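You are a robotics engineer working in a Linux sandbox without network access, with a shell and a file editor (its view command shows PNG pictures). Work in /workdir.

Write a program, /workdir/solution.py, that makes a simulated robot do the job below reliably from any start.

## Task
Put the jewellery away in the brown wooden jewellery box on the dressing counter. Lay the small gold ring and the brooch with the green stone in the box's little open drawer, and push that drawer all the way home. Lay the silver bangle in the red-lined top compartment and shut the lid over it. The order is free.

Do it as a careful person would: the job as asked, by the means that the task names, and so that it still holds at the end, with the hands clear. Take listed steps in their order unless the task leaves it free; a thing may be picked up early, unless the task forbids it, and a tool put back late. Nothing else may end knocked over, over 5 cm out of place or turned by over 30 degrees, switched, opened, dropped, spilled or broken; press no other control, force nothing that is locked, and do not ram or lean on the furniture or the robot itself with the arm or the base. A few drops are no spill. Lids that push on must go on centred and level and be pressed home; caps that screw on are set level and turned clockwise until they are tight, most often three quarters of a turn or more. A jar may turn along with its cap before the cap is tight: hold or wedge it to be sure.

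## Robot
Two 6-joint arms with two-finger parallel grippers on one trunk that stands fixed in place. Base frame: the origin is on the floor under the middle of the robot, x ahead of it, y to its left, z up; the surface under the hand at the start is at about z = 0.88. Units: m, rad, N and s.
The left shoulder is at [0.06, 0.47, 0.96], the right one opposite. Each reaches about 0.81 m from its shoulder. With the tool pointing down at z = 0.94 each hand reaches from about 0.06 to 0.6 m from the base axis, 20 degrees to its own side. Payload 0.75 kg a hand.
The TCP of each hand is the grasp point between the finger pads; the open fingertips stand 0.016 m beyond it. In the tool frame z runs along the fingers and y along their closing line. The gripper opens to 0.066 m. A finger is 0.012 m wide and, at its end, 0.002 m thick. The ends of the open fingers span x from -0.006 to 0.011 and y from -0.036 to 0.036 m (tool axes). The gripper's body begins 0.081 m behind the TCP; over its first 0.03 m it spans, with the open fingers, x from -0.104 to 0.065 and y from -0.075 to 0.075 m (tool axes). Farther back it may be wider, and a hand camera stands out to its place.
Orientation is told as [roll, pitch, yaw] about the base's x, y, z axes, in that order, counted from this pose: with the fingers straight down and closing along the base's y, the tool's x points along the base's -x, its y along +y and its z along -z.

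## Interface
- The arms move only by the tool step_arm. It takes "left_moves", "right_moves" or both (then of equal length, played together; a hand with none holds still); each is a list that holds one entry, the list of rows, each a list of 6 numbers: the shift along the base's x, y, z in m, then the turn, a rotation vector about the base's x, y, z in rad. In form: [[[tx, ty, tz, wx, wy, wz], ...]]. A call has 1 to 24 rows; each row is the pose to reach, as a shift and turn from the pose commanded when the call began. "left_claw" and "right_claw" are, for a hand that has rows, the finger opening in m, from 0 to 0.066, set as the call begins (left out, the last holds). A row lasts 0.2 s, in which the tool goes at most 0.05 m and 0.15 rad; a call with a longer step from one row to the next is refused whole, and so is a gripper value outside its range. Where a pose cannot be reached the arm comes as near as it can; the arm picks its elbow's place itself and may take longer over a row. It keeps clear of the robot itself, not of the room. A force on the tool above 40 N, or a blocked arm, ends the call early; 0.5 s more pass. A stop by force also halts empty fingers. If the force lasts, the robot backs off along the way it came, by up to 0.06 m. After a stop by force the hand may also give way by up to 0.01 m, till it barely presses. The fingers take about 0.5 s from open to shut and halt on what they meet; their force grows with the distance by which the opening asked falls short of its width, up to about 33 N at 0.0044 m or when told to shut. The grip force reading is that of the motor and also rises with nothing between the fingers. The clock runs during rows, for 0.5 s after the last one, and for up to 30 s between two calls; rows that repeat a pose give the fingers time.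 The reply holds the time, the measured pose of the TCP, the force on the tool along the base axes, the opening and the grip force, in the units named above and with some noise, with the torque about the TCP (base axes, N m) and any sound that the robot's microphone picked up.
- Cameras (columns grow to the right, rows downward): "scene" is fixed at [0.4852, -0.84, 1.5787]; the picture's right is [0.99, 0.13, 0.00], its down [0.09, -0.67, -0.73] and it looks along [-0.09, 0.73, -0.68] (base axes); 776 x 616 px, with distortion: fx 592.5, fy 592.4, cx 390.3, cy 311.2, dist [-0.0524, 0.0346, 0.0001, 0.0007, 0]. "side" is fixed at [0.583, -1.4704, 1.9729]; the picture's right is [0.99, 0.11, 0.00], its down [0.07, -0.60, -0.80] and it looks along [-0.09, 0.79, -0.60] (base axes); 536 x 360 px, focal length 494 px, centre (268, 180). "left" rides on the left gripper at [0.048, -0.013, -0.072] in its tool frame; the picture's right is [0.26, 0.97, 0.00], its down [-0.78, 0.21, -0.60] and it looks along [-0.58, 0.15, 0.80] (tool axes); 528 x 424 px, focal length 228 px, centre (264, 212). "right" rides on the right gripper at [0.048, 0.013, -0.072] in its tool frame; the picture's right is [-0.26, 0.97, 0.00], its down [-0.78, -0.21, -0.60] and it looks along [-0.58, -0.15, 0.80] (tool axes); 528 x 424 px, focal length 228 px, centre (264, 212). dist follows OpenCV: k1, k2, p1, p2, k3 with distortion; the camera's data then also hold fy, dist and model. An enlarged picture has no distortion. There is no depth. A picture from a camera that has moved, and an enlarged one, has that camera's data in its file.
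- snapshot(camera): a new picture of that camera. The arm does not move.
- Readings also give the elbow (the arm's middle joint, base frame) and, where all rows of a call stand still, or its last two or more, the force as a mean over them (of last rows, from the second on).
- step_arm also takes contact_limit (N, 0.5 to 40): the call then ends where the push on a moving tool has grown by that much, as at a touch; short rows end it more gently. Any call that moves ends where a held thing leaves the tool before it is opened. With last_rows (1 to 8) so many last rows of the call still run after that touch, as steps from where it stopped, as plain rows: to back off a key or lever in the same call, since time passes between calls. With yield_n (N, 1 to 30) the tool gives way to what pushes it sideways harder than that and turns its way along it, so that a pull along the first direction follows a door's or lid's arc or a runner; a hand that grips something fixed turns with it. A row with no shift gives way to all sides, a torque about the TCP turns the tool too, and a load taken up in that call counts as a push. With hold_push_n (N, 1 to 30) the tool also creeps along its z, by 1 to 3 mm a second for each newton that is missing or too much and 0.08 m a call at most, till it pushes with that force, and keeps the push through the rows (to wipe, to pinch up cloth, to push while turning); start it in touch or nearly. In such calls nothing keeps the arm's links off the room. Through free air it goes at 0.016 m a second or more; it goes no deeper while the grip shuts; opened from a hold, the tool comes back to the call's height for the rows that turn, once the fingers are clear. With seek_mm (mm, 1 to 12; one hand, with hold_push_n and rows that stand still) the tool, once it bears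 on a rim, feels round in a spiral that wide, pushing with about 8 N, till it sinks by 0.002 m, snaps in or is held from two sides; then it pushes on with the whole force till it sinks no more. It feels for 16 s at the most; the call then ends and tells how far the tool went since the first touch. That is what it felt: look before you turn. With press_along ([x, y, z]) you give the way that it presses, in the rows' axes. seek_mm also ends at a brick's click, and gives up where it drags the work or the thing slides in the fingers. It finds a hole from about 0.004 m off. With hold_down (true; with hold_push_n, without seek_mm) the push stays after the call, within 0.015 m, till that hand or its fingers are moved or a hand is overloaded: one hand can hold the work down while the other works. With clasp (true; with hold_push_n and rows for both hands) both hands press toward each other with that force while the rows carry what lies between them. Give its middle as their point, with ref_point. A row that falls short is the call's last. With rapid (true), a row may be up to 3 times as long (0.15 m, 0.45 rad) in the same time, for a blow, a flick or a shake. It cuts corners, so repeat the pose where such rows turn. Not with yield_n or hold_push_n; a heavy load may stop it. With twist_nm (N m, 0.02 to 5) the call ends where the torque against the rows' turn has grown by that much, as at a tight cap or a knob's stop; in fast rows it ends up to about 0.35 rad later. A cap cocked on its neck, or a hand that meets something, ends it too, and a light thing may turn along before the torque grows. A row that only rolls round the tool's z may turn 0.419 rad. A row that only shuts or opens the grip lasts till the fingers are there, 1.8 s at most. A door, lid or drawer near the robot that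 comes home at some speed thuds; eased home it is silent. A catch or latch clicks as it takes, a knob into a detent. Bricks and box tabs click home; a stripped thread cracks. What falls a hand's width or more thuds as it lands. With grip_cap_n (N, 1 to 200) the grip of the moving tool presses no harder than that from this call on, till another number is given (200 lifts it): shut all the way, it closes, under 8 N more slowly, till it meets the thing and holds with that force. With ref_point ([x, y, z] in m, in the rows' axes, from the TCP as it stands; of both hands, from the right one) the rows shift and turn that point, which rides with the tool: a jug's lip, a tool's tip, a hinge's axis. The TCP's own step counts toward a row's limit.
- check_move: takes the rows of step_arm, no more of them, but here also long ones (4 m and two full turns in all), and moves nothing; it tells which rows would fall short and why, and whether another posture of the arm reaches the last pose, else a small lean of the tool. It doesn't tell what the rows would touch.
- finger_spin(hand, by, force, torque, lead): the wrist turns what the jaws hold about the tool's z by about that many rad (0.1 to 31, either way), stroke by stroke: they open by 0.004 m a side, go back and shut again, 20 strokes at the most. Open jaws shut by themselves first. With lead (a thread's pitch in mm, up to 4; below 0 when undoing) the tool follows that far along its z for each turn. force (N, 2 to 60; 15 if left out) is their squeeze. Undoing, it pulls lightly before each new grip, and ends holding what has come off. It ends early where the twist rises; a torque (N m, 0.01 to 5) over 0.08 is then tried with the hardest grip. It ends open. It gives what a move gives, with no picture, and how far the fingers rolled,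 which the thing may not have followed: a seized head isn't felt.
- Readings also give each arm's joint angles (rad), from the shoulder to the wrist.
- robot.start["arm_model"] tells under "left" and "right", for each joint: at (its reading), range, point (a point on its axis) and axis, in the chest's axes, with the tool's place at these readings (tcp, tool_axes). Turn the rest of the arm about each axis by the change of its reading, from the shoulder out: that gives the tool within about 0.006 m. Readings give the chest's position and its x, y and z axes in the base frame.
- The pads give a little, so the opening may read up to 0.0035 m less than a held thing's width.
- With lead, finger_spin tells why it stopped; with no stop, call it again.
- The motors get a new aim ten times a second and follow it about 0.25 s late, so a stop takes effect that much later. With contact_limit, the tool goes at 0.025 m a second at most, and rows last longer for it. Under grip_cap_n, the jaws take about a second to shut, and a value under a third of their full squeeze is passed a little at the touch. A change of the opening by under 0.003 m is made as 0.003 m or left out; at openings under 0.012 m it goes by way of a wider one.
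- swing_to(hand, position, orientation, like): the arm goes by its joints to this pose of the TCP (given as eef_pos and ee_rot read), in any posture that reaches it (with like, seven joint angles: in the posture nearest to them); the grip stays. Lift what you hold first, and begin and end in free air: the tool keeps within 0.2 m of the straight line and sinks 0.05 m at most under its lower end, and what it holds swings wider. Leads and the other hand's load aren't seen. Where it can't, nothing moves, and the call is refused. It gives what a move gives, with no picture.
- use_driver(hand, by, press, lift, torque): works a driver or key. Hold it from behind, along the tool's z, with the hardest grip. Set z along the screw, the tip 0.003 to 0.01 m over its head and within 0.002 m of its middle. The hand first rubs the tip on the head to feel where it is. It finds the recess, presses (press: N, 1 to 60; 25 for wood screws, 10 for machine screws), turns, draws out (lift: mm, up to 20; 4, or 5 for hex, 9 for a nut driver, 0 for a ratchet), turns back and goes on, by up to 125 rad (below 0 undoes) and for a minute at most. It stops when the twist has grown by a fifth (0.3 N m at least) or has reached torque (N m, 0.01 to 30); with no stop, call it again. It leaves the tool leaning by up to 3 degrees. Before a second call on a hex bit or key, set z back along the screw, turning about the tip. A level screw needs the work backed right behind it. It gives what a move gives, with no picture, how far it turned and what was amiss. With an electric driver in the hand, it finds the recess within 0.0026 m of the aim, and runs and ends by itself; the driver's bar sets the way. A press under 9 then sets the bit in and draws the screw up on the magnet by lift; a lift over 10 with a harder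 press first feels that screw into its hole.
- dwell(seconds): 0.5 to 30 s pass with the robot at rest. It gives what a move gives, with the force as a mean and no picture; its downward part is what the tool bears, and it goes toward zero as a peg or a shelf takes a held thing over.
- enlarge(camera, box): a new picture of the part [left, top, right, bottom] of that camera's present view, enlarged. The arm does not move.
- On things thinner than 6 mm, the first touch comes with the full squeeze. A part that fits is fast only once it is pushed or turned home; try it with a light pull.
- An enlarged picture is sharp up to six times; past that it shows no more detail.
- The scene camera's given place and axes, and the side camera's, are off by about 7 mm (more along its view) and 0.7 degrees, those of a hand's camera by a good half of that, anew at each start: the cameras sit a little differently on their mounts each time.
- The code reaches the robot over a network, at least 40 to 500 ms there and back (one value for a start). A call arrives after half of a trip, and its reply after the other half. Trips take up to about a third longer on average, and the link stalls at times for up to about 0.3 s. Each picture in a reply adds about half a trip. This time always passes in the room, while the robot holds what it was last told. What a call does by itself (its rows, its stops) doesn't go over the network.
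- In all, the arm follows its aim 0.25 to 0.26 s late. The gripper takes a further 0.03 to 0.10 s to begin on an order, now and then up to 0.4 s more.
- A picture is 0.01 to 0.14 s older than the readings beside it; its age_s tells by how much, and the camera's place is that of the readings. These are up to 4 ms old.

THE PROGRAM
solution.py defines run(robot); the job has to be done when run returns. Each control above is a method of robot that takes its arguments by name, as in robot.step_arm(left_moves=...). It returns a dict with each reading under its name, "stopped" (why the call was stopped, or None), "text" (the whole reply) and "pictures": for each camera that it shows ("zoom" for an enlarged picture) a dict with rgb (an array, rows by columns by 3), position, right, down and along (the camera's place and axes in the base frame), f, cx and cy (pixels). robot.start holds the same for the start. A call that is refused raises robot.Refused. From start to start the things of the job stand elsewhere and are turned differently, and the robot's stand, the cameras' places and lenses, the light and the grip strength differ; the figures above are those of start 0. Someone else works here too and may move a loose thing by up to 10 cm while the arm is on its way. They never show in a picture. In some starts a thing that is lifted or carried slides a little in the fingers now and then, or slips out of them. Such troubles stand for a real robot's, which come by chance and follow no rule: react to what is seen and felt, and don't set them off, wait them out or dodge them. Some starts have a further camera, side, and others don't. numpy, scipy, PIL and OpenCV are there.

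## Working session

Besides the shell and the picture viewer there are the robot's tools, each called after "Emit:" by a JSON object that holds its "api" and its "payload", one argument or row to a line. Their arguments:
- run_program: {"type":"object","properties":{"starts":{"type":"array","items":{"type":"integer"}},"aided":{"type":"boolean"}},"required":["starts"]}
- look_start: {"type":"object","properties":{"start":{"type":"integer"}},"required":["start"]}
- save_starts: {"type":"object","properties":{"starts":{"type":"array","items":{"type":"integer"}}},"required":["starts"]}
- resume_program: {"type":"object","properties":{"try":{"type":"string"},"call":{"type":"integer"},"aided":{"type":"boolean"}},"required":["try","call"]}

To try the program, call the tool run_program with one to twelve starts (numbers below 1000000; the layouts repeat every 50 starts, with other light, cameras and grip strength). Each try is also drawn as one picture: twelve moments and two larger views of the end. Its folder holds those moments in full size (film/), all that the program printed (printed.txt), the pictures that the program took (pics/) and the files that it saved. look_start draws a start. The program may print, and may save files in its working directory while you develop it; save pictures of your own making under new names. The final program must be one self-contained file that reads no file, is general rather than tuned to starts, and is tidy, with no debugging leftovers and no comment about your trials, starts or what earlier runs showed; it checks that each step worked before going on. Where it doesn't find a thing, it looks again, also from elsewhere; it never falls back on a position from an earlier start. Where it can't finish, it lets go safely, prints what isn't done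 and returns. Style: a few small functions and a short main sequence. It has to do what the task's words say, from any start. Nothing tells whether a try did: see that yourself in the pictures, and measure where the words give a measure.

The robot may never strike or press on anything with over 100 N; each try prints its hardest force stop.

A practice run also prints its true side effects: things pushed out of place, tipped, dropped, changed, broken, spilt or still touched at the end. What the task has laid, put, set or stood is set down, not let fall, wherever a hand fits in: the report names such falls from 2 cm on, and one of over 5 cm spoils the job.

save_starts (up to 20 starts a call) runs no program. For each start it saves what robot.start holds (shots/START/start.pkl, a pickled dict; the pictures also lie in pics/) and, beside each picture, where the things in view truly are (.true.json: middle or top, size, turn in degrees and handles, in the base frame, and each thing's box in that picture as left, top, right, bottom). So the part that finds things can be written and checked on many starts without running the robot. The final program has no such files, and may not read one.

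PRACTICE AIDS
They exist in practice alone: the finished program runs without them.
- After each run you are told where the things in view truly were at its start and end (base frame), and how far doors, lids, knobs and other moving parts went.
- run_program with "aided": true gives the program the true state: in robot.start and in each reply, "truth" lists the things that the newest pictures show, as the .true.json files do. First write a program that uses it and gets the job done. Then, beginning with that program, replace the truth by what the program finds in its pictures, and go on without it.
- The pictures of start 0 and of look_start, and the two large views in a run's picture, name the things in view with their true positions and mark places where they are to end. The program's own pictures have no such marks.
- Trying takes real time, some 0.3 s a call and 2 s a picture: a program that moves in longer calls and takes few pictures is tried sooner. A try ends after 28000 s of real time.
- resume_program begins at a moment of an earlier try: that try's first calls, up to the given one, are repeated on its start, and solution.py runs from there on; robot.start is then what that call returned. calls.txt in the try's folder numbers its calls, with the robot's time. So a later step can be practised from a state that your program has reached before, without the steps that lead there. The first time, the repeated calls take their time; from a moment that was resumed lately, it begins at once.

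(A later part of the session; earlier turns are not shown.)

```bash
cd /workdir; ls; cat build.sh; wc -l src/*; cat src/10_head.py src/20_pictures.py
```

```text
__pycache__
boxfit0.py
build.sh
m.py
mont.py
pics
runs
shots
sol.py
solution.py
src
start0
summ.py
t1.py
t2.py
t3.py
t4.py
t5.py
t6.py
v
vis0.py
xlib.py
cat src/[0-9]*.py > sol.py
   49 src/10_head.py
   94 src/20_pictures.py
  188 src/30_box.py
   66 src/40_pieces.py
  397 total
"""Put the jewellery away: ring and brooch into the drawer, bangle into the top, both shut.

The fixed camera finds the box, the pieces and the clutter. Each hand then learns where it truly is
by fitting a model of the box to its own camera's pictures. Hand poses and paths are chosen by a
search for reach and clearance. A piece goes to the left hand by way of the counter where the right
one cannot reach into the box.

Poses are (p, R): the point between the fingertips and the tool's axes. The box's own frame has its
origin on the counter under its middle, x toward its front and z up.
"""
from dataclasses import dataclass, replace

import cv2
import numpy as np
from scipy import ndimage
from scipy.spatial.transform import Rotation

COUNTER = 0.88
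UP = np.array([0.0, 0.0, 1.0])


class Trouble(Exception):
    """A step did not work; the main sequence looks afresh and tries again."""


def turn(vector):
    """Rotation matrices of rotation vectors."""
    vector = np.asarray(vector, float)
    return Rotation.from_rotvec(vector.reshape(-1, 3)).as_matrix().reshape(vector.shape + (3,))


def about(axis, angle):
    """Rotation matrices about the x (0), y (1) or z (2) axis."""
    return turn(np.multiply.outer(angle, np.eye(3)[axis]))


def norm(vector):
    return np.linalg.norm(vector, axis=-1)


def grid(*axes):
    """All combinations of the values, one to a row."""
    return np.stack(np.meshgrid(*axes, indexing="ij"), -1).reshape(-1, len(axes))


def circle(count):
    """Level unit vectors all round."""
    return about(2, np.arange(count) * 2 * np.pi / count)[:, :, 0]


# ---------------------------------------------------------------- pictures

@dataclass
class View:
    """A picture with its pinhole camera. Its layers are log brightness, log red/green, log green/blue."""
    layers: np.ndarray
    p: np.ndarray
    R: np.ndarray
    f: float
    centre: np.ndarray
    clear: np.ndarray

    def project(self, points):
        local = (points - self.p) @ self.R
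        return self.centre + self.f * local[..., :2] / np.maximum(local[..., 2:], 1e-3)

    def rays(self, pixels):
        flat = (pixels - self.centre) / self.f
        return np.concatenate([flat, np.ones_like(flat[..., :1])], -1) @ self.R.T

    def sample(self, image, pixels, outside=0.0):
        """Values of an image at an array of pixels (rows, columns, 2)."""
        at = np.clip(pixels - 0.5, -9, 9999).astype(np.float32)
        return cv2.remap(image, at, None, cv2.INTER_LINEAR, borderValue=outside)

    def from_above(self, low, size, step):
        """The level plane through the corner low, indexed [x, y]: its layers and where it is seen."""
        cells = np.stack(np.meshgrid(*[np.arange(0, s, step) for s in size], [0.0], indexing="ij"), -1)
        pixels = self.project(low + cells[:, :, 0])
        shrink = self.f * step / norm(low + [size[0] / 2, size[1] / 2, 0] - self.p)
        layers = cv2.GaussianBlur(self.layers, (0, 0), max(0.35 * shrink, 0.3))
        return self.sample(layers, pixels), self.sample(self.clear, pixels) > 0.99


def whiteness(rgb):
    """The colour cast of a picture, from its bright parts that are not burnt out."""
    pixels = rgb[::3, ::3].reshape(-1, 3).astype(np.float32)
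    pixels = pixels[(pixels.min(1) > 0.7 * pixels.max(1)) & (pixels.min(1) > 110) & (pixels.max(1) < 250)]
    return np.median(pixels / pixels.mean(1, keepdims=True), 0) if len(pixels) > 100 else np.ones(3, np.float32)


def make_view(picture, white=None):
    rgb, f, cx, cy = (picture[key] for key in ("rgb", "f", "cx", "cy"))
    if picture.get("dist") is not None:
        given, wanted = (np.array([[f, 0, cx - 0.5], [0, fy, cy - 0.5], [0, 0, 1]]) for fy in (picture["fy"], f))
        rgb = cv2.undistort(rgb, given, np.array(picture["dist"]), None, wanted)
    white = whiteness(rgb) if white is None else white
    colour = cv2.GaussianBlur(rgb.astype(np.float32), (0, 0), 0.6) / white + 8
    logs = np.log(colour)
    layers = np.dstack([np.log(colour.mean(2)), logs[..., 0] - logs[..., 1], logs[..., 1] - logs[..., 2]])
    axes = Rotation.from_matrix(np.array([picture[key] for key in ("right", "down", "along")]).T).as_matrix()
    return View(layers, np.array(picture["position"], float), axes, f, np.array([cx, cy]),
                np.ones(rgb.shape[:2], np.float32))


def ramp(value, low, high):
    """0 at low, 1 at high."""
    return np.clip((value - low) / (high - low), 0, 1)


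def strongest_steps(strength, offsets, reach):
    """For each row of edge strengths along a line: the place and height of its best peak near the middle."""
    rows = np.arange(len(strength))
    peak = np.clip((strength * np.exp(-0.5 * (offsets / reach) ** 2)).argmax(1), 1, len(offsets) - 2)
    before, top, after = (strength[rows, peak + k] for k in (-1, 0, 1))
    part = np.clip(0.5 * (before - after) / np.minimum(before - 2 * top + after, -1e-9), -0.5, 0.5)
    return offsets[peak] + part * (offsets[1] - offsets[0]), top


def refine(state, spread, aim, find_edges, reaches):
    """Adjust a state so that model points fall on the edges found for them, as a Kalman update.

    aim(state, points) gives their pixels; find_edges(state, reach) gives the points, the edges' pixels
    and normals, and how many were looked for. Returns the state, its spread and the share that fit.
    """
    prior, firmness, count = state, np.linalg.inv(spread), len(state)
    for reach in reaches:
        points, pixels, normals, sought = find_edges(state, reach)
        if len(points) < 15:
            return prior, spread, 0.0
        noise = max(reach / 4, 0.8)
        for _ in range(3):
            miss = ((pixels - aim(state, points)) * normals).sum(1)
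            slopes = np.array([(aim(state + 1e-5 * e, points) - aim(state, points)) for e in np.eye(count)])
            slopes = (slopes * normals).sum(2).T / 1e-5
            change = np.zeros(count)
            for width in (4, 2, 1, 1, 1):
                weights = 1 / (1 + ((miss - slopes @ change) / (width * noise)) ** 2) ** 2 / (4 * noise) ** 2
                total = firmness + slopes.T @ (slopes * weights[:, None])
                change = np.linalg.solve(total, slopes.T @ (weights * miss) + firmness @ (prior - state))
            state = state + change
    return state, np.linalg.inv(total), (np.abs(miss - slopes @ change) < 1.5).sum() / sought
```

```bash
cd /workdir; cat src/30_box.py src/40_pieces.py; cat xlib.py; cat t4.py t6.py
```

```text
# ---------------------------------------------------------------- the box

WOOD, LINING, BRASS = 1, 2, 3
HINGE = np.array([-0.048, 0.0, 0.069])
TOP_FLOOR, DRAWER_FLOOR, FRONT = 0.039, 0.011, 0.0485
DRAWER_OUT, LID_UP = 0.06, np.radians(85)


@dataclass
class Box:
    x: float
    y: float
    yaw: float
    drawer: float = DRAWER_OUT
    lid: float = LID_UP

    @property
    def axes(self):
        return about(2, self.yaw)

    def world(self, local):
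        return np.asarray(local) @ self.axes.T + [self.x, self.y, COUNTER]

    def local(self, points):
        return (points - np.array([self.x, self.y, COUNTER])) @ self.axes

    def parts(self):
        """Blocks as (middle, half size, axes, material, what moves it: 0 nothing, 1 drawer, 2 lid)."""
        def block(xs, ys, zs, material=WOOD, mover=0, axes=np.eye(3), origin=0):
            low, high = np.array([xs, ys, zs]).T
            return self.world(origin + axes @ (low + high) / 2), (high - low) / 2, self.axes @ axes, material, mover

        deep, wide, face, tray = (-0.048, 0.048), (-0.08, 0.08), FRONT + self.drawer, (-0.072, 0.072)
        return [block(deep, wide, (0, 0.036)),
                block((-0.042, 0.042), (-0.074, 0.074), (0.03, TOP_FLOOR), LINING),
                block((-0.048, -0.042), wide, (0, 0.068)),
                block((0.042, 0.048), wide, (0.03, 0.068)),
                block(deep, (-0.08, -0.074), (0, 0.068)),
                block(deep, (0.074, 0.08), (0, 0.068)),
                block((0, face), tray, (0.007, DRAWER_FLOOR), WOOD, 1),
                block((face - 0.004, face), tray, (0.007, 0.032), WOOD, 1),
                block((0, face), (-0.072, -0.068), (0.007, 0.032), WOOD, 1),
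                block((0, face), (0.068, 0.072), (0.007, 0.032), WOOD, 1),
                block((face, face + 0.015), (-0.004, 0.004), (0.016, 0.024), BRASS, 1),
                block((0.0025, 0.1015), (-0.0795, 0.0795), (0.0005, 0.0085), WOOD, 2, about(1, -self.lid), HINGE)]

    def cast(self, origin, rays):
        """Depth and material (0 for none) of what each ray meets first."""
        depth, materials = np.full(len(rays), np.inf), np.zeros(len(rays), int)
        for middle, half, axes, material, _ in self.parts():
            start, pace = (origin - middle) @ axes, 1 / (rays @ axes + 1e-12)
            a, b = (-half - start) * pace, (half - start) * pace
            enter, leave = np.minimum(a, b).max(1), np.maximum(a, b).min(1)
            hit = (enter < leave) & (enter > 0) & (enter < depth)
            depth[hit], materials[hit] = enter[hit], material
        return depth, materials

    def distance(self, points):
        """Signed distance of points from the box."""
        flat, best = points.reshape(-1, 3), np.full(points.size // 3, np.inf)
        near = norm(flat - self.world([0.02, 0, 0.06])) < 0.25
        close = flat[near].astype(np.float32)
        for middle, half, axes, _, _ in self.parts():
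            x, y, z = (np.abs((close - np.float32(middle)) @ np.float32(axes)) - np.float32(half)).T
            outside = np.sqrt(np.maximum(x, 0) ** 2 + np.maximum(y, 0) ** 2 + np.maximum(z, 0) ** 2)
            best[near] = np.minimum(best[near], outside + np.minimum(np.maximum(np.maximum(x, y), z), 0))
        return np.minimum(best, 0.1).reshape(points.shape[:-1])

    def outline(self, view):
        """Points where wood borders on something else in a view: the points, outward normals, parts."""
        points, ways, owners = [], [], []
        for number, (middle, half, axes, _, _) in enumerate(self.parts()):
            for k in np.flatnonzero(half > 0.008):
                ends = [[-h, h] for h in half]
                ends[k] = np.linspace(-half[k], half[k], int(half[k] / 0.0015))[1:-1]
                points.append(middle + grid(*ends) @ axes.T)
                ways.append(np.tile(axes[:, k], (len(points[-1]), 1)))
                owners.append(np.full(len(points[-1]), number))
        points, ways, owners = (np.concatenate(a) for a in (points, ways, owners))
        pixels, depth = view.project(points), (points - view.p) @ view.R[:, 2]
        normals = (view.project(points + 1e-4 * ways) - pixels)[:, ::-1] * [1, -1]
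        normals /= norm(normals)[:, None] + 1e-12
        (near_a, a), (near_b, b) = (self.cast(view.p, view.rays(pixels + s * normals)) for s in (0.03, -0.03))
        keep = ((a == WOOD) != (b == WOOD)) & (a != BRASS) & (b != BRASS)
        keep &= np.abs(np.minimum(near_a, near_b) - depth) < 0.001
        return points[keep], (normals * np.where(a == WOOD, -1, 1)[:, None])[keep], owners[keep]


def wood_and_lining(view):
    _, red, yellow = np.moveaxis(view.layers, 2, 0)
    lining = ramp(red - 1.5 * yellow, 0.2, 0.45) * ramp(view.layers[..., 0], 4.9, 4.7)
    return ramp(yellow, 0.08, 0.3) * ramp(red, 0.05, 0.18) * (1 - lining), lining


def box_edges(view, box, wood, reach):
    """Search across the box's outline for the wood's edge: points, their parts, pixels, normals, number sought."""
    points, normals, owners = box.outline(view)
    if not len(points):
        return points, owners, normals, normals, 1
    offsets = np.arange(-reach - 2, reach + 2.1, 0.5)
    pixels = view.project(points)
    lines = pixels[:, None] + offsets[:, None] * normals[:, None]
    clear = view.sample(view.clear, lines) > 0.99
    strength = -ndimage.gaussian_filter1d(view.sample(wood, lines), 2, order=1, axis=1)
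    if reach < 7:
        slope = ndimage.gaussian_filter1d(view.sample(np.exp(view.layers[..., 0]), lines), 1.5, order=1, axis=1)
        strength = np.where(ndimage.maximum_filter1d(strength, 5, axis=1) > 0.02, strength + np.abs(slope) / 60, 0)
    shift, height = strongest_steps(strength * clear, offsets, reach)
    sought = clear[:, len(offsets) // 2]
    good = sought & (height > 0.035)
    return points[good], owners[good], (pixels + shift[:, None] * normals)[good], normals[good], max(sought.sum(), 1)


def match_box(view, box, wood, lining, reach):
    """Slide the box's picture over a view by up to reach pixels: the best score and that shift."""
    corners = view.project(np.array([m + (grid(*[[-1, 1]] * 3) * h) @ a.T for m, h, a, _, _ in box.parts()]))
    limit = np.array(wood.shape[::-1])
    low, high = np.clip(corners.min((0, 1)), -20, limit), np.clip(corners.max((0, 1)), 0, limit + 20)
    step = max((high - low).max() / 45, 1.0)
    count = int(reach / step) + 1
    xs, ys = (np.arange(low[k] - (count + 4) * step, high[k] + (count + 4) * step, step) for k in (0, 1))
    pixels = np.dstack(np.meshgrid(xs, ys))
    inner = pixels[count:-count, count:-count]
    material = box.cast(view.p, view.rays(inner.reshape(-1, 2)))[1].reshape(inner.shape[:2])
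    rim = ndimage.binary_dilation(material > 0, iterations=3) & (material == 0)
    score = 0
    for image, kind in ((wood, WOOD), (lining, LINING)):
        seen = view.sample(cv2.GaussianBlur((image - 0.3) * view.clear, (0, 0), step / 2), pixels)
        pattern = np.where(material == kind, 1.0, np.where((material > 0) | rim, -0.5, 0.0))
        score = score + cv2.matchTemplate(seen, pattern.astype(np.float32), cv2.TM_CCORR)
    row, column = np.unravel_index(score.argmax(), score.shape)
    return score.max() / max((material > 0).sum(), 1), (np.array([column, row]) - count) * step


def slide(view, box, shift):
    """The box moved over the counter so that its picture shifts by so many pixels."""
    middle = box.world([0, 0, 0.05])
    ray = view.rays(view.project(middle) + shift)
    x, y, _ = view.p + ray * (middle[2] - view.p[2]) / ray[2]
    return replace(box, x=x, y=y)


def search_box(view, like):
    """The rough pose of the box anywhere in a view, its drawer and lid standing as in like."""
    wood, lining = wood_and_lining(view)
    low, step = np.array([0.12, -0.6, COUNTER + 0.05]), 0.005
    above = replace(view, layers=np.dstack([wood, lining, wood]).astype(np.float32)).from_above(low, (0.5, 1.2), step)[0]
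    heat = cv2.GaussianBlur(above[..., 0] + 3 * above[..., 1], (0, 0), 8)
    peaks = np.argwhere((heat == ndimage.maximum_filter(heat, 21)) & (heat > 0.5 * heat.max()))
    best = (-1, like)
    for cell in sorted(peaks, key=lambda c: -heat[tuple(c)])[:3]:
        x, y = low[:2] + cell * step
        for yaw in np.arange(0, 2 * np.pi, np.pi / 15):
            box = replace(like, x=x, y=y, yaw=yaw)
            score, shift = match_box(view, box, wood, lining, 0.07 * view.f / norm(box.world(0 * UP) - view.p))
            if score > best[0]:
                best = (score, slide(view, box, shift))
    return best[1]


def fit_box(view, box, spreads, reaches=(20, 14, 9, 6, 4, 3)):
    """Fit x, y, yaw, drawer and lid to a fixed camera's view, which may be a little off itself.

    Returns the box and the share of its outline that fits.
    """
    wood, anchor = wood_and_lining(view)[0], box.world([0, 0, 0.05])

    def unpack(state):
        swing = turn(state[5:8])
        return Box(*state[:5]), replace(view, R=swing @ view.R, p=anchor + (1 + state[8]) * swing @ (view.p - anchor))

    def find_edges(state, reach):
        box, moved = unpack(state)
        points, owners, *edges = box_edges(moved, box, wood, reach)
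        middles, _, axes, _, _ = map(np.array, zip(*box.parts()))
        return np.c_[np.einsum("ni,nij->nj", points - middles[owners], axes[owners]), owners], *edges

    def aim(state, points):
        box, moved = unpack(state)
        middles, _, axes, _, _ = map(np.array, zip(*box.parts()))
        owners = points[:, 3].astype(int)
        return moved.project(middles[owners] + np.einsum("nij,nj->ni", axes[owners], points[:, :3]))

    state = np.r_[box.x, box.y, box.yaw, box.drawer, box.lid, 0, 0, 0, 0]
    state, _, share = refine(state, np.diag(np.r_[spreads, 0.008, 0.008, 1e-4, 0.008] ** 2), aim, find_edges, reaches)
    return Box(*state[:5]), share


# ---------------------------------------------------------------- the pieces

@dataclass(frozen=True)
class Kind:
    """A piece's sizes: outer radius, half height, width where it is gripped, grip point's way from the middle."""
    name: str
    radius: float
    half: float
    width: float
    offset: float


RING = Kind("ring", 0.0125, 0.003, 0.025, 0.0)
BROOCH = Kind("brooch", 0.0175, 0.003, 0.035, 0.0)
BANGLE = Kind("bangle", 0.0365, 0.0045, 0.009, 0.032)


def likeness(kind, layers, seen, step):
    """For each cell of a view from above, 0 to 1: how much it looks like the middle of that piece."""
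    layers = cv2.GaussianBlur(layers, (0, 0), 0.0009 / step)
    layers[~seen] = np.nan
    margin = int(0.045 / step) + 1
    padded = np.pad(layers, ((margin, margin), (margin, margin), (0, 0)), constant_values=np.nan)

    def at(offset):
        i, j = np.round(offset[:2] / step).astype(int) + margin
        return np.moveaxis(padded[i:i + seen.shape[0], j:j + seen.shape[1]], 2, 0)

    def apart(a, b):
        return np.sqrt(((a[0] - b[0]) * 0.5) ** 2 + (a[1] - b[1]) ** 2 + (a[2] - b[2]) ** 2)

    marks = []
    for way in circle(20):
        if kind is RING:
            hole, band, beside = at(0.002 * way), at(0.0095 * way), at(0.0165 * way)
            gold = [c[2] - 0.5 * np.abs(c[1] - 0.2) for c in (hole, band, beside)]
            marks.append(ramp(gold[1] - gold[2], 0, 0.3) * (0.4 + 0.6 * ramp(gold[1] - gold[0], 0, 0.2)))
        elif kind is BROOCH:
            stone, disc, edge, beside = at(0.0025 * way), at(0.011 * way), at(0.0155 * way), at(0.0215 * way)
            copper = np.maximum(disc[1], edge[1])
            green = ramp(-stone[1], -0.05, 0.3) * ramp(stone[2], -0.15, 0) * ramp(copper, 0, 0.25)
            marks.append(0.6 * green + 0.4 * ramp(edge[1] + edge[2] - beside[1] - beside[2], 0, 0.4) * ramp(copper, 0.15, 0.4))
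        else:
            inside, outside = at(0.023 * way), at(0.040 * way)
            ridge = np.fmax.reduce([np.minimum(apart(band, inside), apart(band, outside))
                                    * ramp(np.abs(band[1]) + np.abs(band[2]), 0.6, 0.3)
                                    for band in (at(r * way) for r in (0.0295, 0.032, 0.0345))])
            marks.append(ramp(ridge - 0.3 * apart(inside, at(0.019 * way)), 0.02, 0.2))
    marks = np.array(marks)
    count = np.isfinite(marks).sum(0)
    return np.nansum(marks, 0) / np.maximum(count, 14)


def spot_piece(view, kind, middle, reach, step=0.001):
    """The likeliest places of a piece within reach (x, y) of a point, at its height: [(score, place), ...]."""
    half = np.asarray(reach) + kind.radius + np.array([0.006, 0.006])
    low = middle - np.r_[half, 0]
    score = cv2.GaussianBlur(likeness(kind, *view.from_above(low, 2 * half, step), step), (0, 0), 0.0008 / step)
    found = []
    for cell in np.argwhere((score == ndimage.maximum_filter(score, int(0.03 / step))) & (score > 0.1)):
        near = tuple(slice(max(c - int(0.005 / step), 0), c + int(0.005 / step) + 1) for c in cell)
        exact = ndimage.center_of_mass(np.maximum(score[near] - 0.75 * score[tuple(cell)], 0))
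        found.append((float(score[tuple(cell)]), low + step * np.r_[exact[0] + near[0].start, exact[1] + near[1].start, 0]))
    return sorted(found, key=lambda pair: -pair[0])

import numpy as np, pickle, time
from scipy.spatial.transform import Rotation as Rot
R0=np.diag([-1.,1,-1])
SH={'left':np.array([.06,.47,.96]),'right':np.array([.06,-.47,.96])}
def rv(v): return Rot.from_rotvec(v).as_matrix()
def rz(a): return rv([0,0,a])
def logr(R): return Rot.from_matrix(R).as_rotvec()
def azim(h,p): return np.arctan2(p[1]-SH[h][1],p[0]-SH[h][0])
def orient(h,p,out,side,spin): return rz(azim(h,p))@rv([side,-out,0])@rz(spin)@R0
def split(h,p,R):
    L=rz(-azim(h,p))@R@R0
    z=L[:,2]; ax=np.cross([0,0,1],z); n=np.linalg.norm(ax)
    t=ax/max(n,1e-9)*np.arctan2(n,z[2])
    M=rv(-t)@L
    return np.array([-t[1],t[0],np.arctan2(M[1,0],M[0,0])])
def pose(o,h): return np.array(o[h+'_eef_pos']),Rot.from_euler('xyz',o[h+'_ee_rot']).as_matrix()@R0
def proj(c,P):
    d=np.array(P)-c['position']
    return np.stack([c['cx']+c['f']*(d@c['right'])/(d@c['along']),c['cy']+c['f']*(d@c['down'])/(d@c['along'])],-1)
class Arm:
    def __init__(s,robot,h,log):
        s.r=robot;s.h=h;s.o=robot.start;s.p,s.R=pose(s.o,h);s.log=log
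    def rows(s,poses,**kw):
        for i in range(0,len(poses),24):
            ch=poses[i:i+24]
            rows=[[*map(float,p-s.p),*map(float,logr(R@s.R.T))] for p,R in ch]
            t=time.time()
            s.o=s.r.step_arm(**{s.h+'_moves':[rows]},**kw)
            s.p,s.R=ch[-1]
            s.log.append(('move',s.h,s.p.copy(),s.R.copy(),s.o,time.time()-t,len(ch)))
            if s.o['stopped']:
                print('STOPPED',s.o['stopped']); s.p,s.R=pose(s.o,s.h); break
        return s.o
    def go(s,p,R=None,step=.04,hold=0,**kw):
        p=np.array(p,float);R=s.R if R is None else R
        a=split(s.h,s.p,s.R);b=split(s.h,p,R)
        n=int(np.ceil(max(np.linalg.norm(p-s.p)/step,(np.linalg.norm(b-a)+abs(azim(s.h,p)-azim(s.h,s.p)))/.13,1)))
        while True:
            ps=[(s.p,s.R)]
            for k in range(1,n+1):
                q=s.p+(p-s.p)*k/n; ps.append((q,orient(s.h,q,*(a+(b-a)*k/n))))
            if max(np.linalg.norm(logr(u[1]@v[1].T)) for u,v in zip(ps,ps[1:]))<.145: break
            n+=1
        ps=ps[1:]
        return s.rows(ps+[ps[-1]]*hold,**kw)
    def claw(s,w,**kw): return s.rows([(s.p,s.R)],**{s.h+'_claw':w},**kw)
    def snap(s,box=None,tag=''):
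        o=s.r.snapshot(camera=s.h) if box is None else s.r.enlarge(camera=s.h,box=box)
        c=list(o['pictures'].values())[0]
        s.log.append(('pic',s.h,s.p.copy(),s.R.copy(),s.o,c,tag)); return c
def zoom(robot,log,cam,P,r,tag=''):
    u,v=proj(robot.start['pictures'][cam],P)
    o=robot.enlarge(camera=cam,box=[int(u-r),int(v-r*.8),int(u+r),int(v+r*.8)])
    log.append(('zoom',cam,o['pictures']['zoom'],tag))
UP,FORE,HAND,BEND=.30585,.3,.1998,.19595
def ik(h,p,R):
    w=p-HAND*R[:,2]-SH[h]; a=np.arctan2(w[1],w[0]); r=np.hypot(w[0],w[1]); d=np.hypot(r,w[2])
    e=np.arccos(np.clip((d*d-UP**2-FORE**2)/(2*UP*FORE),-1,1))
    up=np.arctan2(w[2],r)+np.arctan2(FORE*np.sin(e),UP+FORE*np.cos(e))
    F=rz(a)@rv([0,e-up,0])     # forearm frame: x along it
    M=F.T@R@np.array([[0,0,-1],[0,1,0],[1,0,0.]])
    q=Rot.from_matrix(M).as_euler('XYX')
    return np.array([a,np.pi/2-up-BEND,e+BEND,*q])
import pickle,json,glob
from vis0 import *
from xlib import rz
from mont import mont
np.set_printoptions(precision=2,suppress=True,linewidth=170)
def load(s):
    d=pickle.load(open(f'shots/{s}/start.pkl','rb'));T={}
    for f in glob.glob(f'shots/{s}/pics/*.true.json'):
        for t in json.load(open(f))['things']: T[t['name']]=t
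    return d,T
if __name__=='__main__':
  ims=[]
  for s in range(40):
    d,T=load(s);c=d['pictures']['scene'];cam=Cam(c)
    K=np.array([[c['f'],0,c['cx']-.5],[0,c['fy'],c['cy']-.5],[0,0,1]]);cam.rgb=cv2.undistort(c['rgb'],K,c['dist'])
    ctr=np.array(T['ring']['centre'])+[-.015,-.02,0]
    y,x=np.meshgrid(np.arange(.11,-.11,-.001),np.arange(.08,-.08,-.001))
    uv=(cam.proj(ctr+np.dstack([x,y,0*x]))-.5).astype(np.float32)
    im=cv2.remap(cam.rgb,uv[...,0],uv[...,1],cv2.INTER_CUBIC)[:,:,::-1].copy();cv2.putText(im,str(s),(3,155),0,.5,(255,0,0),2);ims.append(im)
    if s%3 or 'jewel box' not in T: continue
    B=rz(np.radians(T['jewel box']['yaw']-90));o=np.array(T['jewel box']['top'])-[0,0,.039]
    H,W=cam.rgb.shape[:2];g=np.dstack(np.meshgrid(np.arange(W)+.5,np.arange(H)+.5)).reshape(-1,2)
    lab=cast(box_parts(),(cam.p-o)@B,cam.rays(g)@B)[1].reshape(H,W)
    gb,rg,a=woodness(cam.rgb)
    out=[]
    for l in(1,2):
        m=cv2.erode((lab==l).astype(np.uint8),np.ones((11,11)))>0
        out+=[np.percentile(v[m],[10,50,90]) if m.any() else None for v in(gb,rg)]+[np.percentile(a[m].max(1),[10,50,90]).round() if m.any() else None]
    print(s,*out)
  cv2.imwrite('v/a.png',mont(ims,8))
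from sol import *
from t4 import load
import time,sys
from mont import mont
np.set_printoptions(precision=2,suppress=True,linewidth=170)
R=[]
for s in range(40):
    d,T=load(s);out=[]
    v=make_view(d['pictures']['scene']);t=time.time()
    for k in(RING,BROOCH,BANGLE):
        f=spot_piece(v,k,np.array([.47,-.1,.887]),[.27,.55],.0015);tr=np.array(T[k.name]['centre'])
        ok=[x for x in f if norm(x[1]-tr)<.04 ];good=ok[0][0] if ok else 0
        bad=[x for x in f if not ok or x is not ok[0]][:1]
        out+=[k.name[:3],round(good,2),round(bad[0][0],2) if bad else 0,(bad[0][1]-tr)[:2] if bad else '','|']
    print(s,*out,round(time.time()-t,1))
```

View /workdir/start0/pics/000_scene.png

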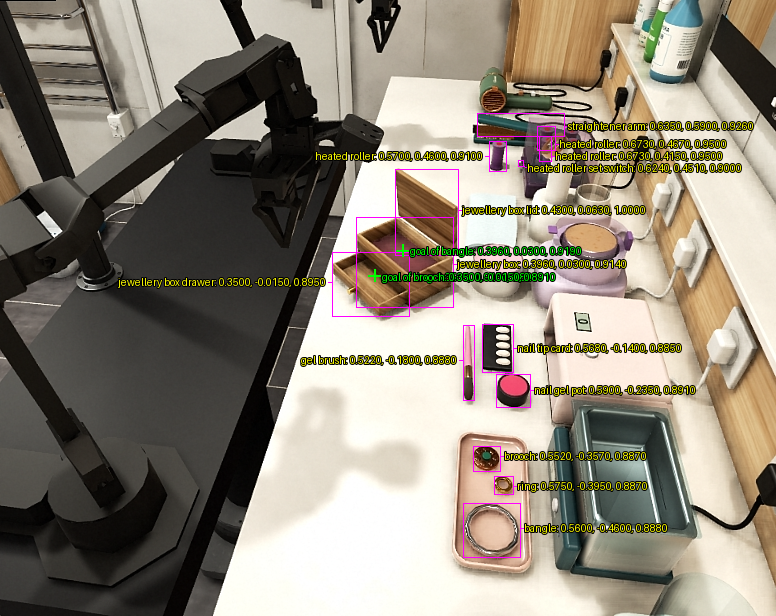

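```bash
cd /workdir; cat t2.py t3.py m.py summ.py; cat shots/0/pics/000_scene.true.json | head -c 3500; ls runs v
```

```text
import pickle,numpy as np,cv2
from vis0 import *
from scipy.optimize import least_squares
np.set_printoptions(precision=2,suppress=True,linewidth=150)
log=pickle.load(open('runs/005_start0/log.pkl','rb'))
pics=[e for e in log if e[0]=='pic']
def toolcam(c,h):
    cam=Cam(c);s=1 if h=='left' else -1
    cam.p=np.array([.0483,-s*.0125,-.0729]);cam.R=Rot.from_matrix(np.array([[s*.2564,.9666,0],[-.7754,s*.2057,-.597],[-.577,s*.153,.8023]]).T).as_matrix();return cam
def segs(g,w):
    xa,xb,ta,xc,yc,xd,yd=g; out=[]
    for s in(-1,1):
        P=lambda x,y,z:np.array([x,s*(y+w/2),z])
        out+=[(P(xa,0,.0155),P(xb,0,.0155)),(P(xb,0,.0155),P(xc,yc,-.010)),(P(xa,ta,.0155),P(xd,yd,-.005))]
    return out
def measure(cam,S,r):
    L=cv2.GaussianBlur(cam.rgb.astype(np.float32).mean(2),(0,0),.5);X=[];U=[];N=[]
    for k,(a,b) in enumerate(S):
        P=a+(b-a)*np.linspace(.15,.85 if k%3==0 else 1,14)[:,None];uv=cam.proj(P);t=uv[-1]-uv[0];n=np.array([t[1],-t[0]])/np.linalg.norm(t)
        if (cam.proj(np.mean([S[k//3*3+1][1],S[k//3*3+2][1]],0))-uv.mean(0))@n>0:n=-n
        s=np.arange(-r,r+.1,.25);pts=uv[:,None]+s[:,None]*n-.5
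        g=gaussian_filter1d(map_coordinates(L,[pts[...,1],pts[...,0]],order=1,mode='nearest'),3,order=1,axis=1)
        j=g.argmax(1)
        for i in range(14):
            if g[i,j[i]]>4 and (uv[i]>5).all() and uv[i,0]<523 and uv[i,1]<419: X.append((k,np.linspace(.15,.85 if k%3==0 else 1,14)[i]));U.append(uv[i]+s[j[i]]*n);N.append(n)
    return X,np.array(U),np.array(N)
def resid(cam,S,M):
    X,U,N=M;P=np.array([S[k][0]+(S[k][1]-S[k][0])*t for k,t in X]);return ((cam.proj(P)-U)*N).sum(1)
g=np.array([.0077,-.0018,.001,-.012,.0027,.013,.011]);m=np.array([.0022,-.0035,.0025])
data=[(pics[i][5],pics[i][6]) for i in(1,3,5)]
def C(c,h,m): cam=toolcam(c,h);cam.p=cam.p+m;return cam
for r in(25,15,8,4,4):
    Ms=[measure(C(c,'right',m),segs(g,w),r) for c,w in data]
    f=lambda x:np.concatenate([resid(C(c,'right',x[6:]),segs(np.r_[.0077,x[:6]],w),M) for (c,w),M in zip(data,Ms)])
    o=least_squares(f,np.r_[g[1:],m],loss='soft_l1',x_scale=.001);g=np.r_[.0077,o.x[:6]];m=o.x[6:];print(g*1e3,m*1e3,np.median(abs(o.fun)),len(o.fun))
al={'left':[],'right':[]}
for s in range(40):
    d=pickle.load(open(f'shots/{s}/start.pkl','rb'))
    for h in al:
        m=np.zeros(3);c=d['pictures'][h];S=segs(g,.066)
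        for r in(22,14,8,4,3):
            M=measure(C(c,h,m),S,r)
            if len(M[0])<20:break
            o=least_squares(lambda x:resid(C(c,h,x),S,M),m,loss='soft_l1',x_scale=.001);m=o.x
        al[h].append(np.r_[m*1e3,np.median(abs(o.fun)),len(M[0])])
for h in al:
    a=np.array(al[h]);print(h,np.median(a,0),a.mean(0),a.std(0));print(a[:8])
import pickle,sys,time
from vis0 import *
from xlib import pose,logr,rz,ik,SH,UP,FORE,HAND,BEND
from scipy.optimize import least_squares
src=open('t2.py').read(); exec(src[src.index('def toolcam'):src.index('g=np.array')])
np.set_printoptions(precision=1,suppress=True,linewidth=150)
g=np.array([7.7,-2.09,1.54,-10.73,2.3,12.08,10.19])/1e3
def C(c,h,m): cam=toolcam(c,h);cam.p=cam.p+m;return cam
def mount(c,h):
    m=np.zeros(3);S=segs(g,.066)
    for r in(22,14,8,4,3):
        M=measure(C(c,h,m),S,r);m=least_squares(lambda x:resid(C(c,h,x),S,M),m,loss='soft_l1',x_scale=.001).x
    return m
def fk(h,q):
    A=rz(q[0])@rv([0,q[1]+BEND,0]);e=SH[h]+A@[0,0,UP];F=A@rv([0,q[2]-BEND-np.pi/2,0]);w=e+F@[FORE,0,0]
    R=F@Rot.from_euler('XYX',q[3:]).as_matrix()@np.array([[0,0,-1],[0,1,0],[1,0,0.]]).T
    return w+HAND*R[:,2],R
for run in sys.argv[1:]:
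  log=pickle.load(open(f'runs/{run}/log.pkl','rb'));T=log[0][1]
  B=rz(np.radians(T['jewel box']['yaw']-90));o=np.array(T['jewel box']['top'])-[0,0,.039]
  for h in('left','right'):
    m=mount(log[0][2]['pictures'][h],h);D=[]
    for e in log:
        if e[0]!='pic' or e[1]!=h:continue
        cam=Cam(e[5]);tc=toolcam(e[5],h);R=cam.R@tc.R.T;p=cam.p-R@tc.p
        cam.p=(cam.p+R@m-o)@B;cam.R=B.T@cam.R
        mask=cv2.dilate(cv2.morphologyEx((cam.rgb.max(2)<28).astype(np.uint8),cv2.MORPH_OPEN,np.ones((9,9))),np.ones((9,9)))
        X,uv,res,n=fit(box_parts(),cam,mask,(30,20,14,10,7,5,4,3,3));k=abs(res)<1
        if k.sum()<140 or len(res)<200:continue
        R1=B@cam.R@tc.R.T;p1=o+B@cam.p-R1@(tc.p+m)
        D.append((ik(h,p,R),X[k],uv[k],n[k],cam,tc,p1,R1,p,R))
    if not D: continue
    def model(x,q,mode):
        p,R=fk(h,q+x[:6])
        if mode==1: p=fk(h,q)[0]
        return p+x[6:9],R
    for mode in(0,1):
        def f(x):
            r=[]
            for q,X,uv,n,cam,tc,*_ in D:
                p,R=model(x,q,mode);c=Cam.__new__(Cam);c.f,c.c=cam.f,cam.c;c.p=p+R@(tc.p+m);c.R=R@rv(x[9:12])@tc.R
                r.append(((c.proj(o+X@B.T)-uv)*n).sum(1))
            return np.r_[np.concatenate(r),x[:6]/.01,x[6:9]/.001,x[9:]/.0005]
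        r=least_squares(f,np.zeros(12),loss='cauchy',f_scale=2.,x_scale=.01);x=r.x
        print(run,h,mode,'off',np.degrees(x[:6]),'sh',x[6:9]*1e3,'mr',np.degrees(x[9:]),'med px',np.median(abs(r.fun)).round(2))
        if mode==0:
          for q,X,uv,n,cam,tc,p1,R1,p0,R0_ in D:
            p,R=model(x,q,mode);print('    tcp err',(p1-p0)*1e3,' res',(p1-p)*1e3,np.degrees(logr(R1@R.T)))
import sys,cv2
from mont import mont
# m.py out cols width files...
ims=[cv2.imread(f) for f in sys.argv[4:]]
w=int(sys.argv[3])
cv2.imwrite(sys.argv[1],mont(ims,int(sys.argv[2]),w or None))
import pickle,json,glob,numpy as np,os
for s in sorted(int(x) for x in os.listdir('shots')):
    d=pickle.load(open(f'shots/{s}/start.pkl','rb'))
    T={}
    for f in glob.glob(f'shots/{s}/pics/*.true.json'):
        for t in json.load(open(f))['things']: T[t['name']]=t
    g=lambda n:T.get(n,{})
    print(s,list(d['pictures']),d['pictures']['scene']['position'],d['pictures']['scene']['rgb'].shape,round(d['pictures']['scene']['f']),d['pictures']['right']['rgb'].shape,d['pictures']['right']['f'],'chest',d['chest position'],d['right_eef_pos'],d['left_eef_pos'])
    print('   box',g('jewellery box').get('centre'),g('jewellery box').get('yaw'),g('jewellery box').get('size'),'dr',g('jewellery box drawer').get('now'),g('jewellery box drawer').get('axis'),'lid',g('jewellery box lid').get('now'))
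    print('   ',[(n,g(n).get('centre'),g(n).get('size'),g(n).get('yaw')) for n in('ring','brooch','bangle')])
{"time_s": 0.0, "things": [{"name": "ring", "centre": [0.575, -0.395, 0.887], "size": [0.025, 0.025, 0.006], "yaw": 180.0, "tilt": 0, "foot_top_z": [0.884, 0.89], "box": [494, 476, 513, 494]}, {"name": "jewel box drawer", "top": [0.35, -0.015, 0.891], "size": [0.136, 0.08], "yaw": -46.0}, {"name": "brooch", "centre": [0.552, -0.357, 0.887], "size": [0.036, 0.034, 0.006], "yaw": -160.0, "tilt": 0, "foot_top_z": [0.884, 0.89], "box": [473, 446, 500, 471]}, {"name": "jewellery box drawer", "centre": [0.35, -0.015, 0.895], "handles": [[0.313, -0.051, 0.9]], "moves": "slides", "axis": [-0.72, -0.7, 0.0], "now": 0.06, "shut_open": [0.0, 0.06], "box": [332, 252, 409, 316]}, {"name": "bangle", "centre": [0.56, -0.46, 0.888], "size": [0.073, 0.074, 0.011], "yaw": 180.0, "tilt": 0, "foot_top_z": [0.882, 0.894], "box": [463, 503, 520, 557]}, {"name": "jewel box", "top": [0.396, 0.03, 0.919], "size": [0.148, 0.084], "yaw": -46.0}, {"name": "jewellery box lid", "centre": [0.43, 0.063, 1.0], "handles": [[0.427, 0.06, 1.049]], "moves": "turns", "axis": [-0.7, 0.72, 0.0], "pivot": [0.43, 0.063, 0.949], "now": 85.0, "shut_open": [0.0, 85.0], "box": [395, 169, 458, 255]}, {"name": "gel brush", "centre": [0.522, -0.18, 0.888], "size": [0.016, 0.16, 0.016], "yaw": -178.0, "tilt": 0, "foot_top_z": [0.88, 0.896], "box": [463, 325, 474, 400]}, {"name": "heated roller", "centre": [0.57, 0.46, 0.91], "size": [0.032, 0.032, 0.061], "yaw": 180.0, "tilt": 0, "foot_top_z": [0.88, 0.941], "box": [489, 141, 506, 171]}, {"name": "jewellery box", "centre": [0.396, 0.03, 0.914], "size": [0.16, 0.096, 0.068], "yaw": -46.0, "tilt": 0, "foot_top_z": [0.88, 0.948], "box": [356, 217, 453, 307]}, {"name":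 "nail tip card", "centre": [0.568, -0.14, 0.885], "size": [0.1, 0.046, 0.011], "yaw": -90.0, "tilt": 0, "foot_top_z": [0.88, 0.891], "box": [482, 324, 513, 372]}, {"name": "nail gel pot", "centre": [0.59, -0.235, 0.891], "size": [0.048, 0.046, 0.022], "yaw": 180.0, "tilt": 0, "foot_top_z": [0.88, 0.902], "box": [496, 374, 530, 407]}, {"name": "heated roller set switch", "centre": [0.624, 0.451, 0.9], "handles": [[0.623, 0.451, 0.9]], "moves": "slides", "axis": [0.0, -1.0, 0.0], "now": -0.0, "shut_open": [0.0, 0.012], "box": [518, 160, 523, 166]}, {"name": "straightener arm", "centre": [0.635, 0.59, 0.926], "handles": [[0.628, 0.59, 0.934]], "moves": "turns", "axis": [0.0, -1.0, 0.0], "pivot": [0.768, 0.59, 0.899], "now": -0.0, "shut_open": [0.0, 8.0], "box": [477, 113, 564, 136]}, {"name": "heated roller", "centre": [0.673, 0.467, 0.95], "size": [0.032, 0.032, 0.061], "yaw": 180.0, "tilt": 0, "foot_top_z": [0.92, 0.981], "box": [537, 126, 555, 150]}, {"name": "heated roller", "centre": [0.673, 0.415, 0.95], "size": [0.032, 0.032, 0.061], "yaw": 180.0, "tilt": 0, "foot_top_z": [0.92, 0.981], "box": [539, 136, 551, 161]}]}runs:
003_start0
004_start0
004_start11
004_start8
005_start0

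v:
a.png
b.png
m1.png
m2.png
```

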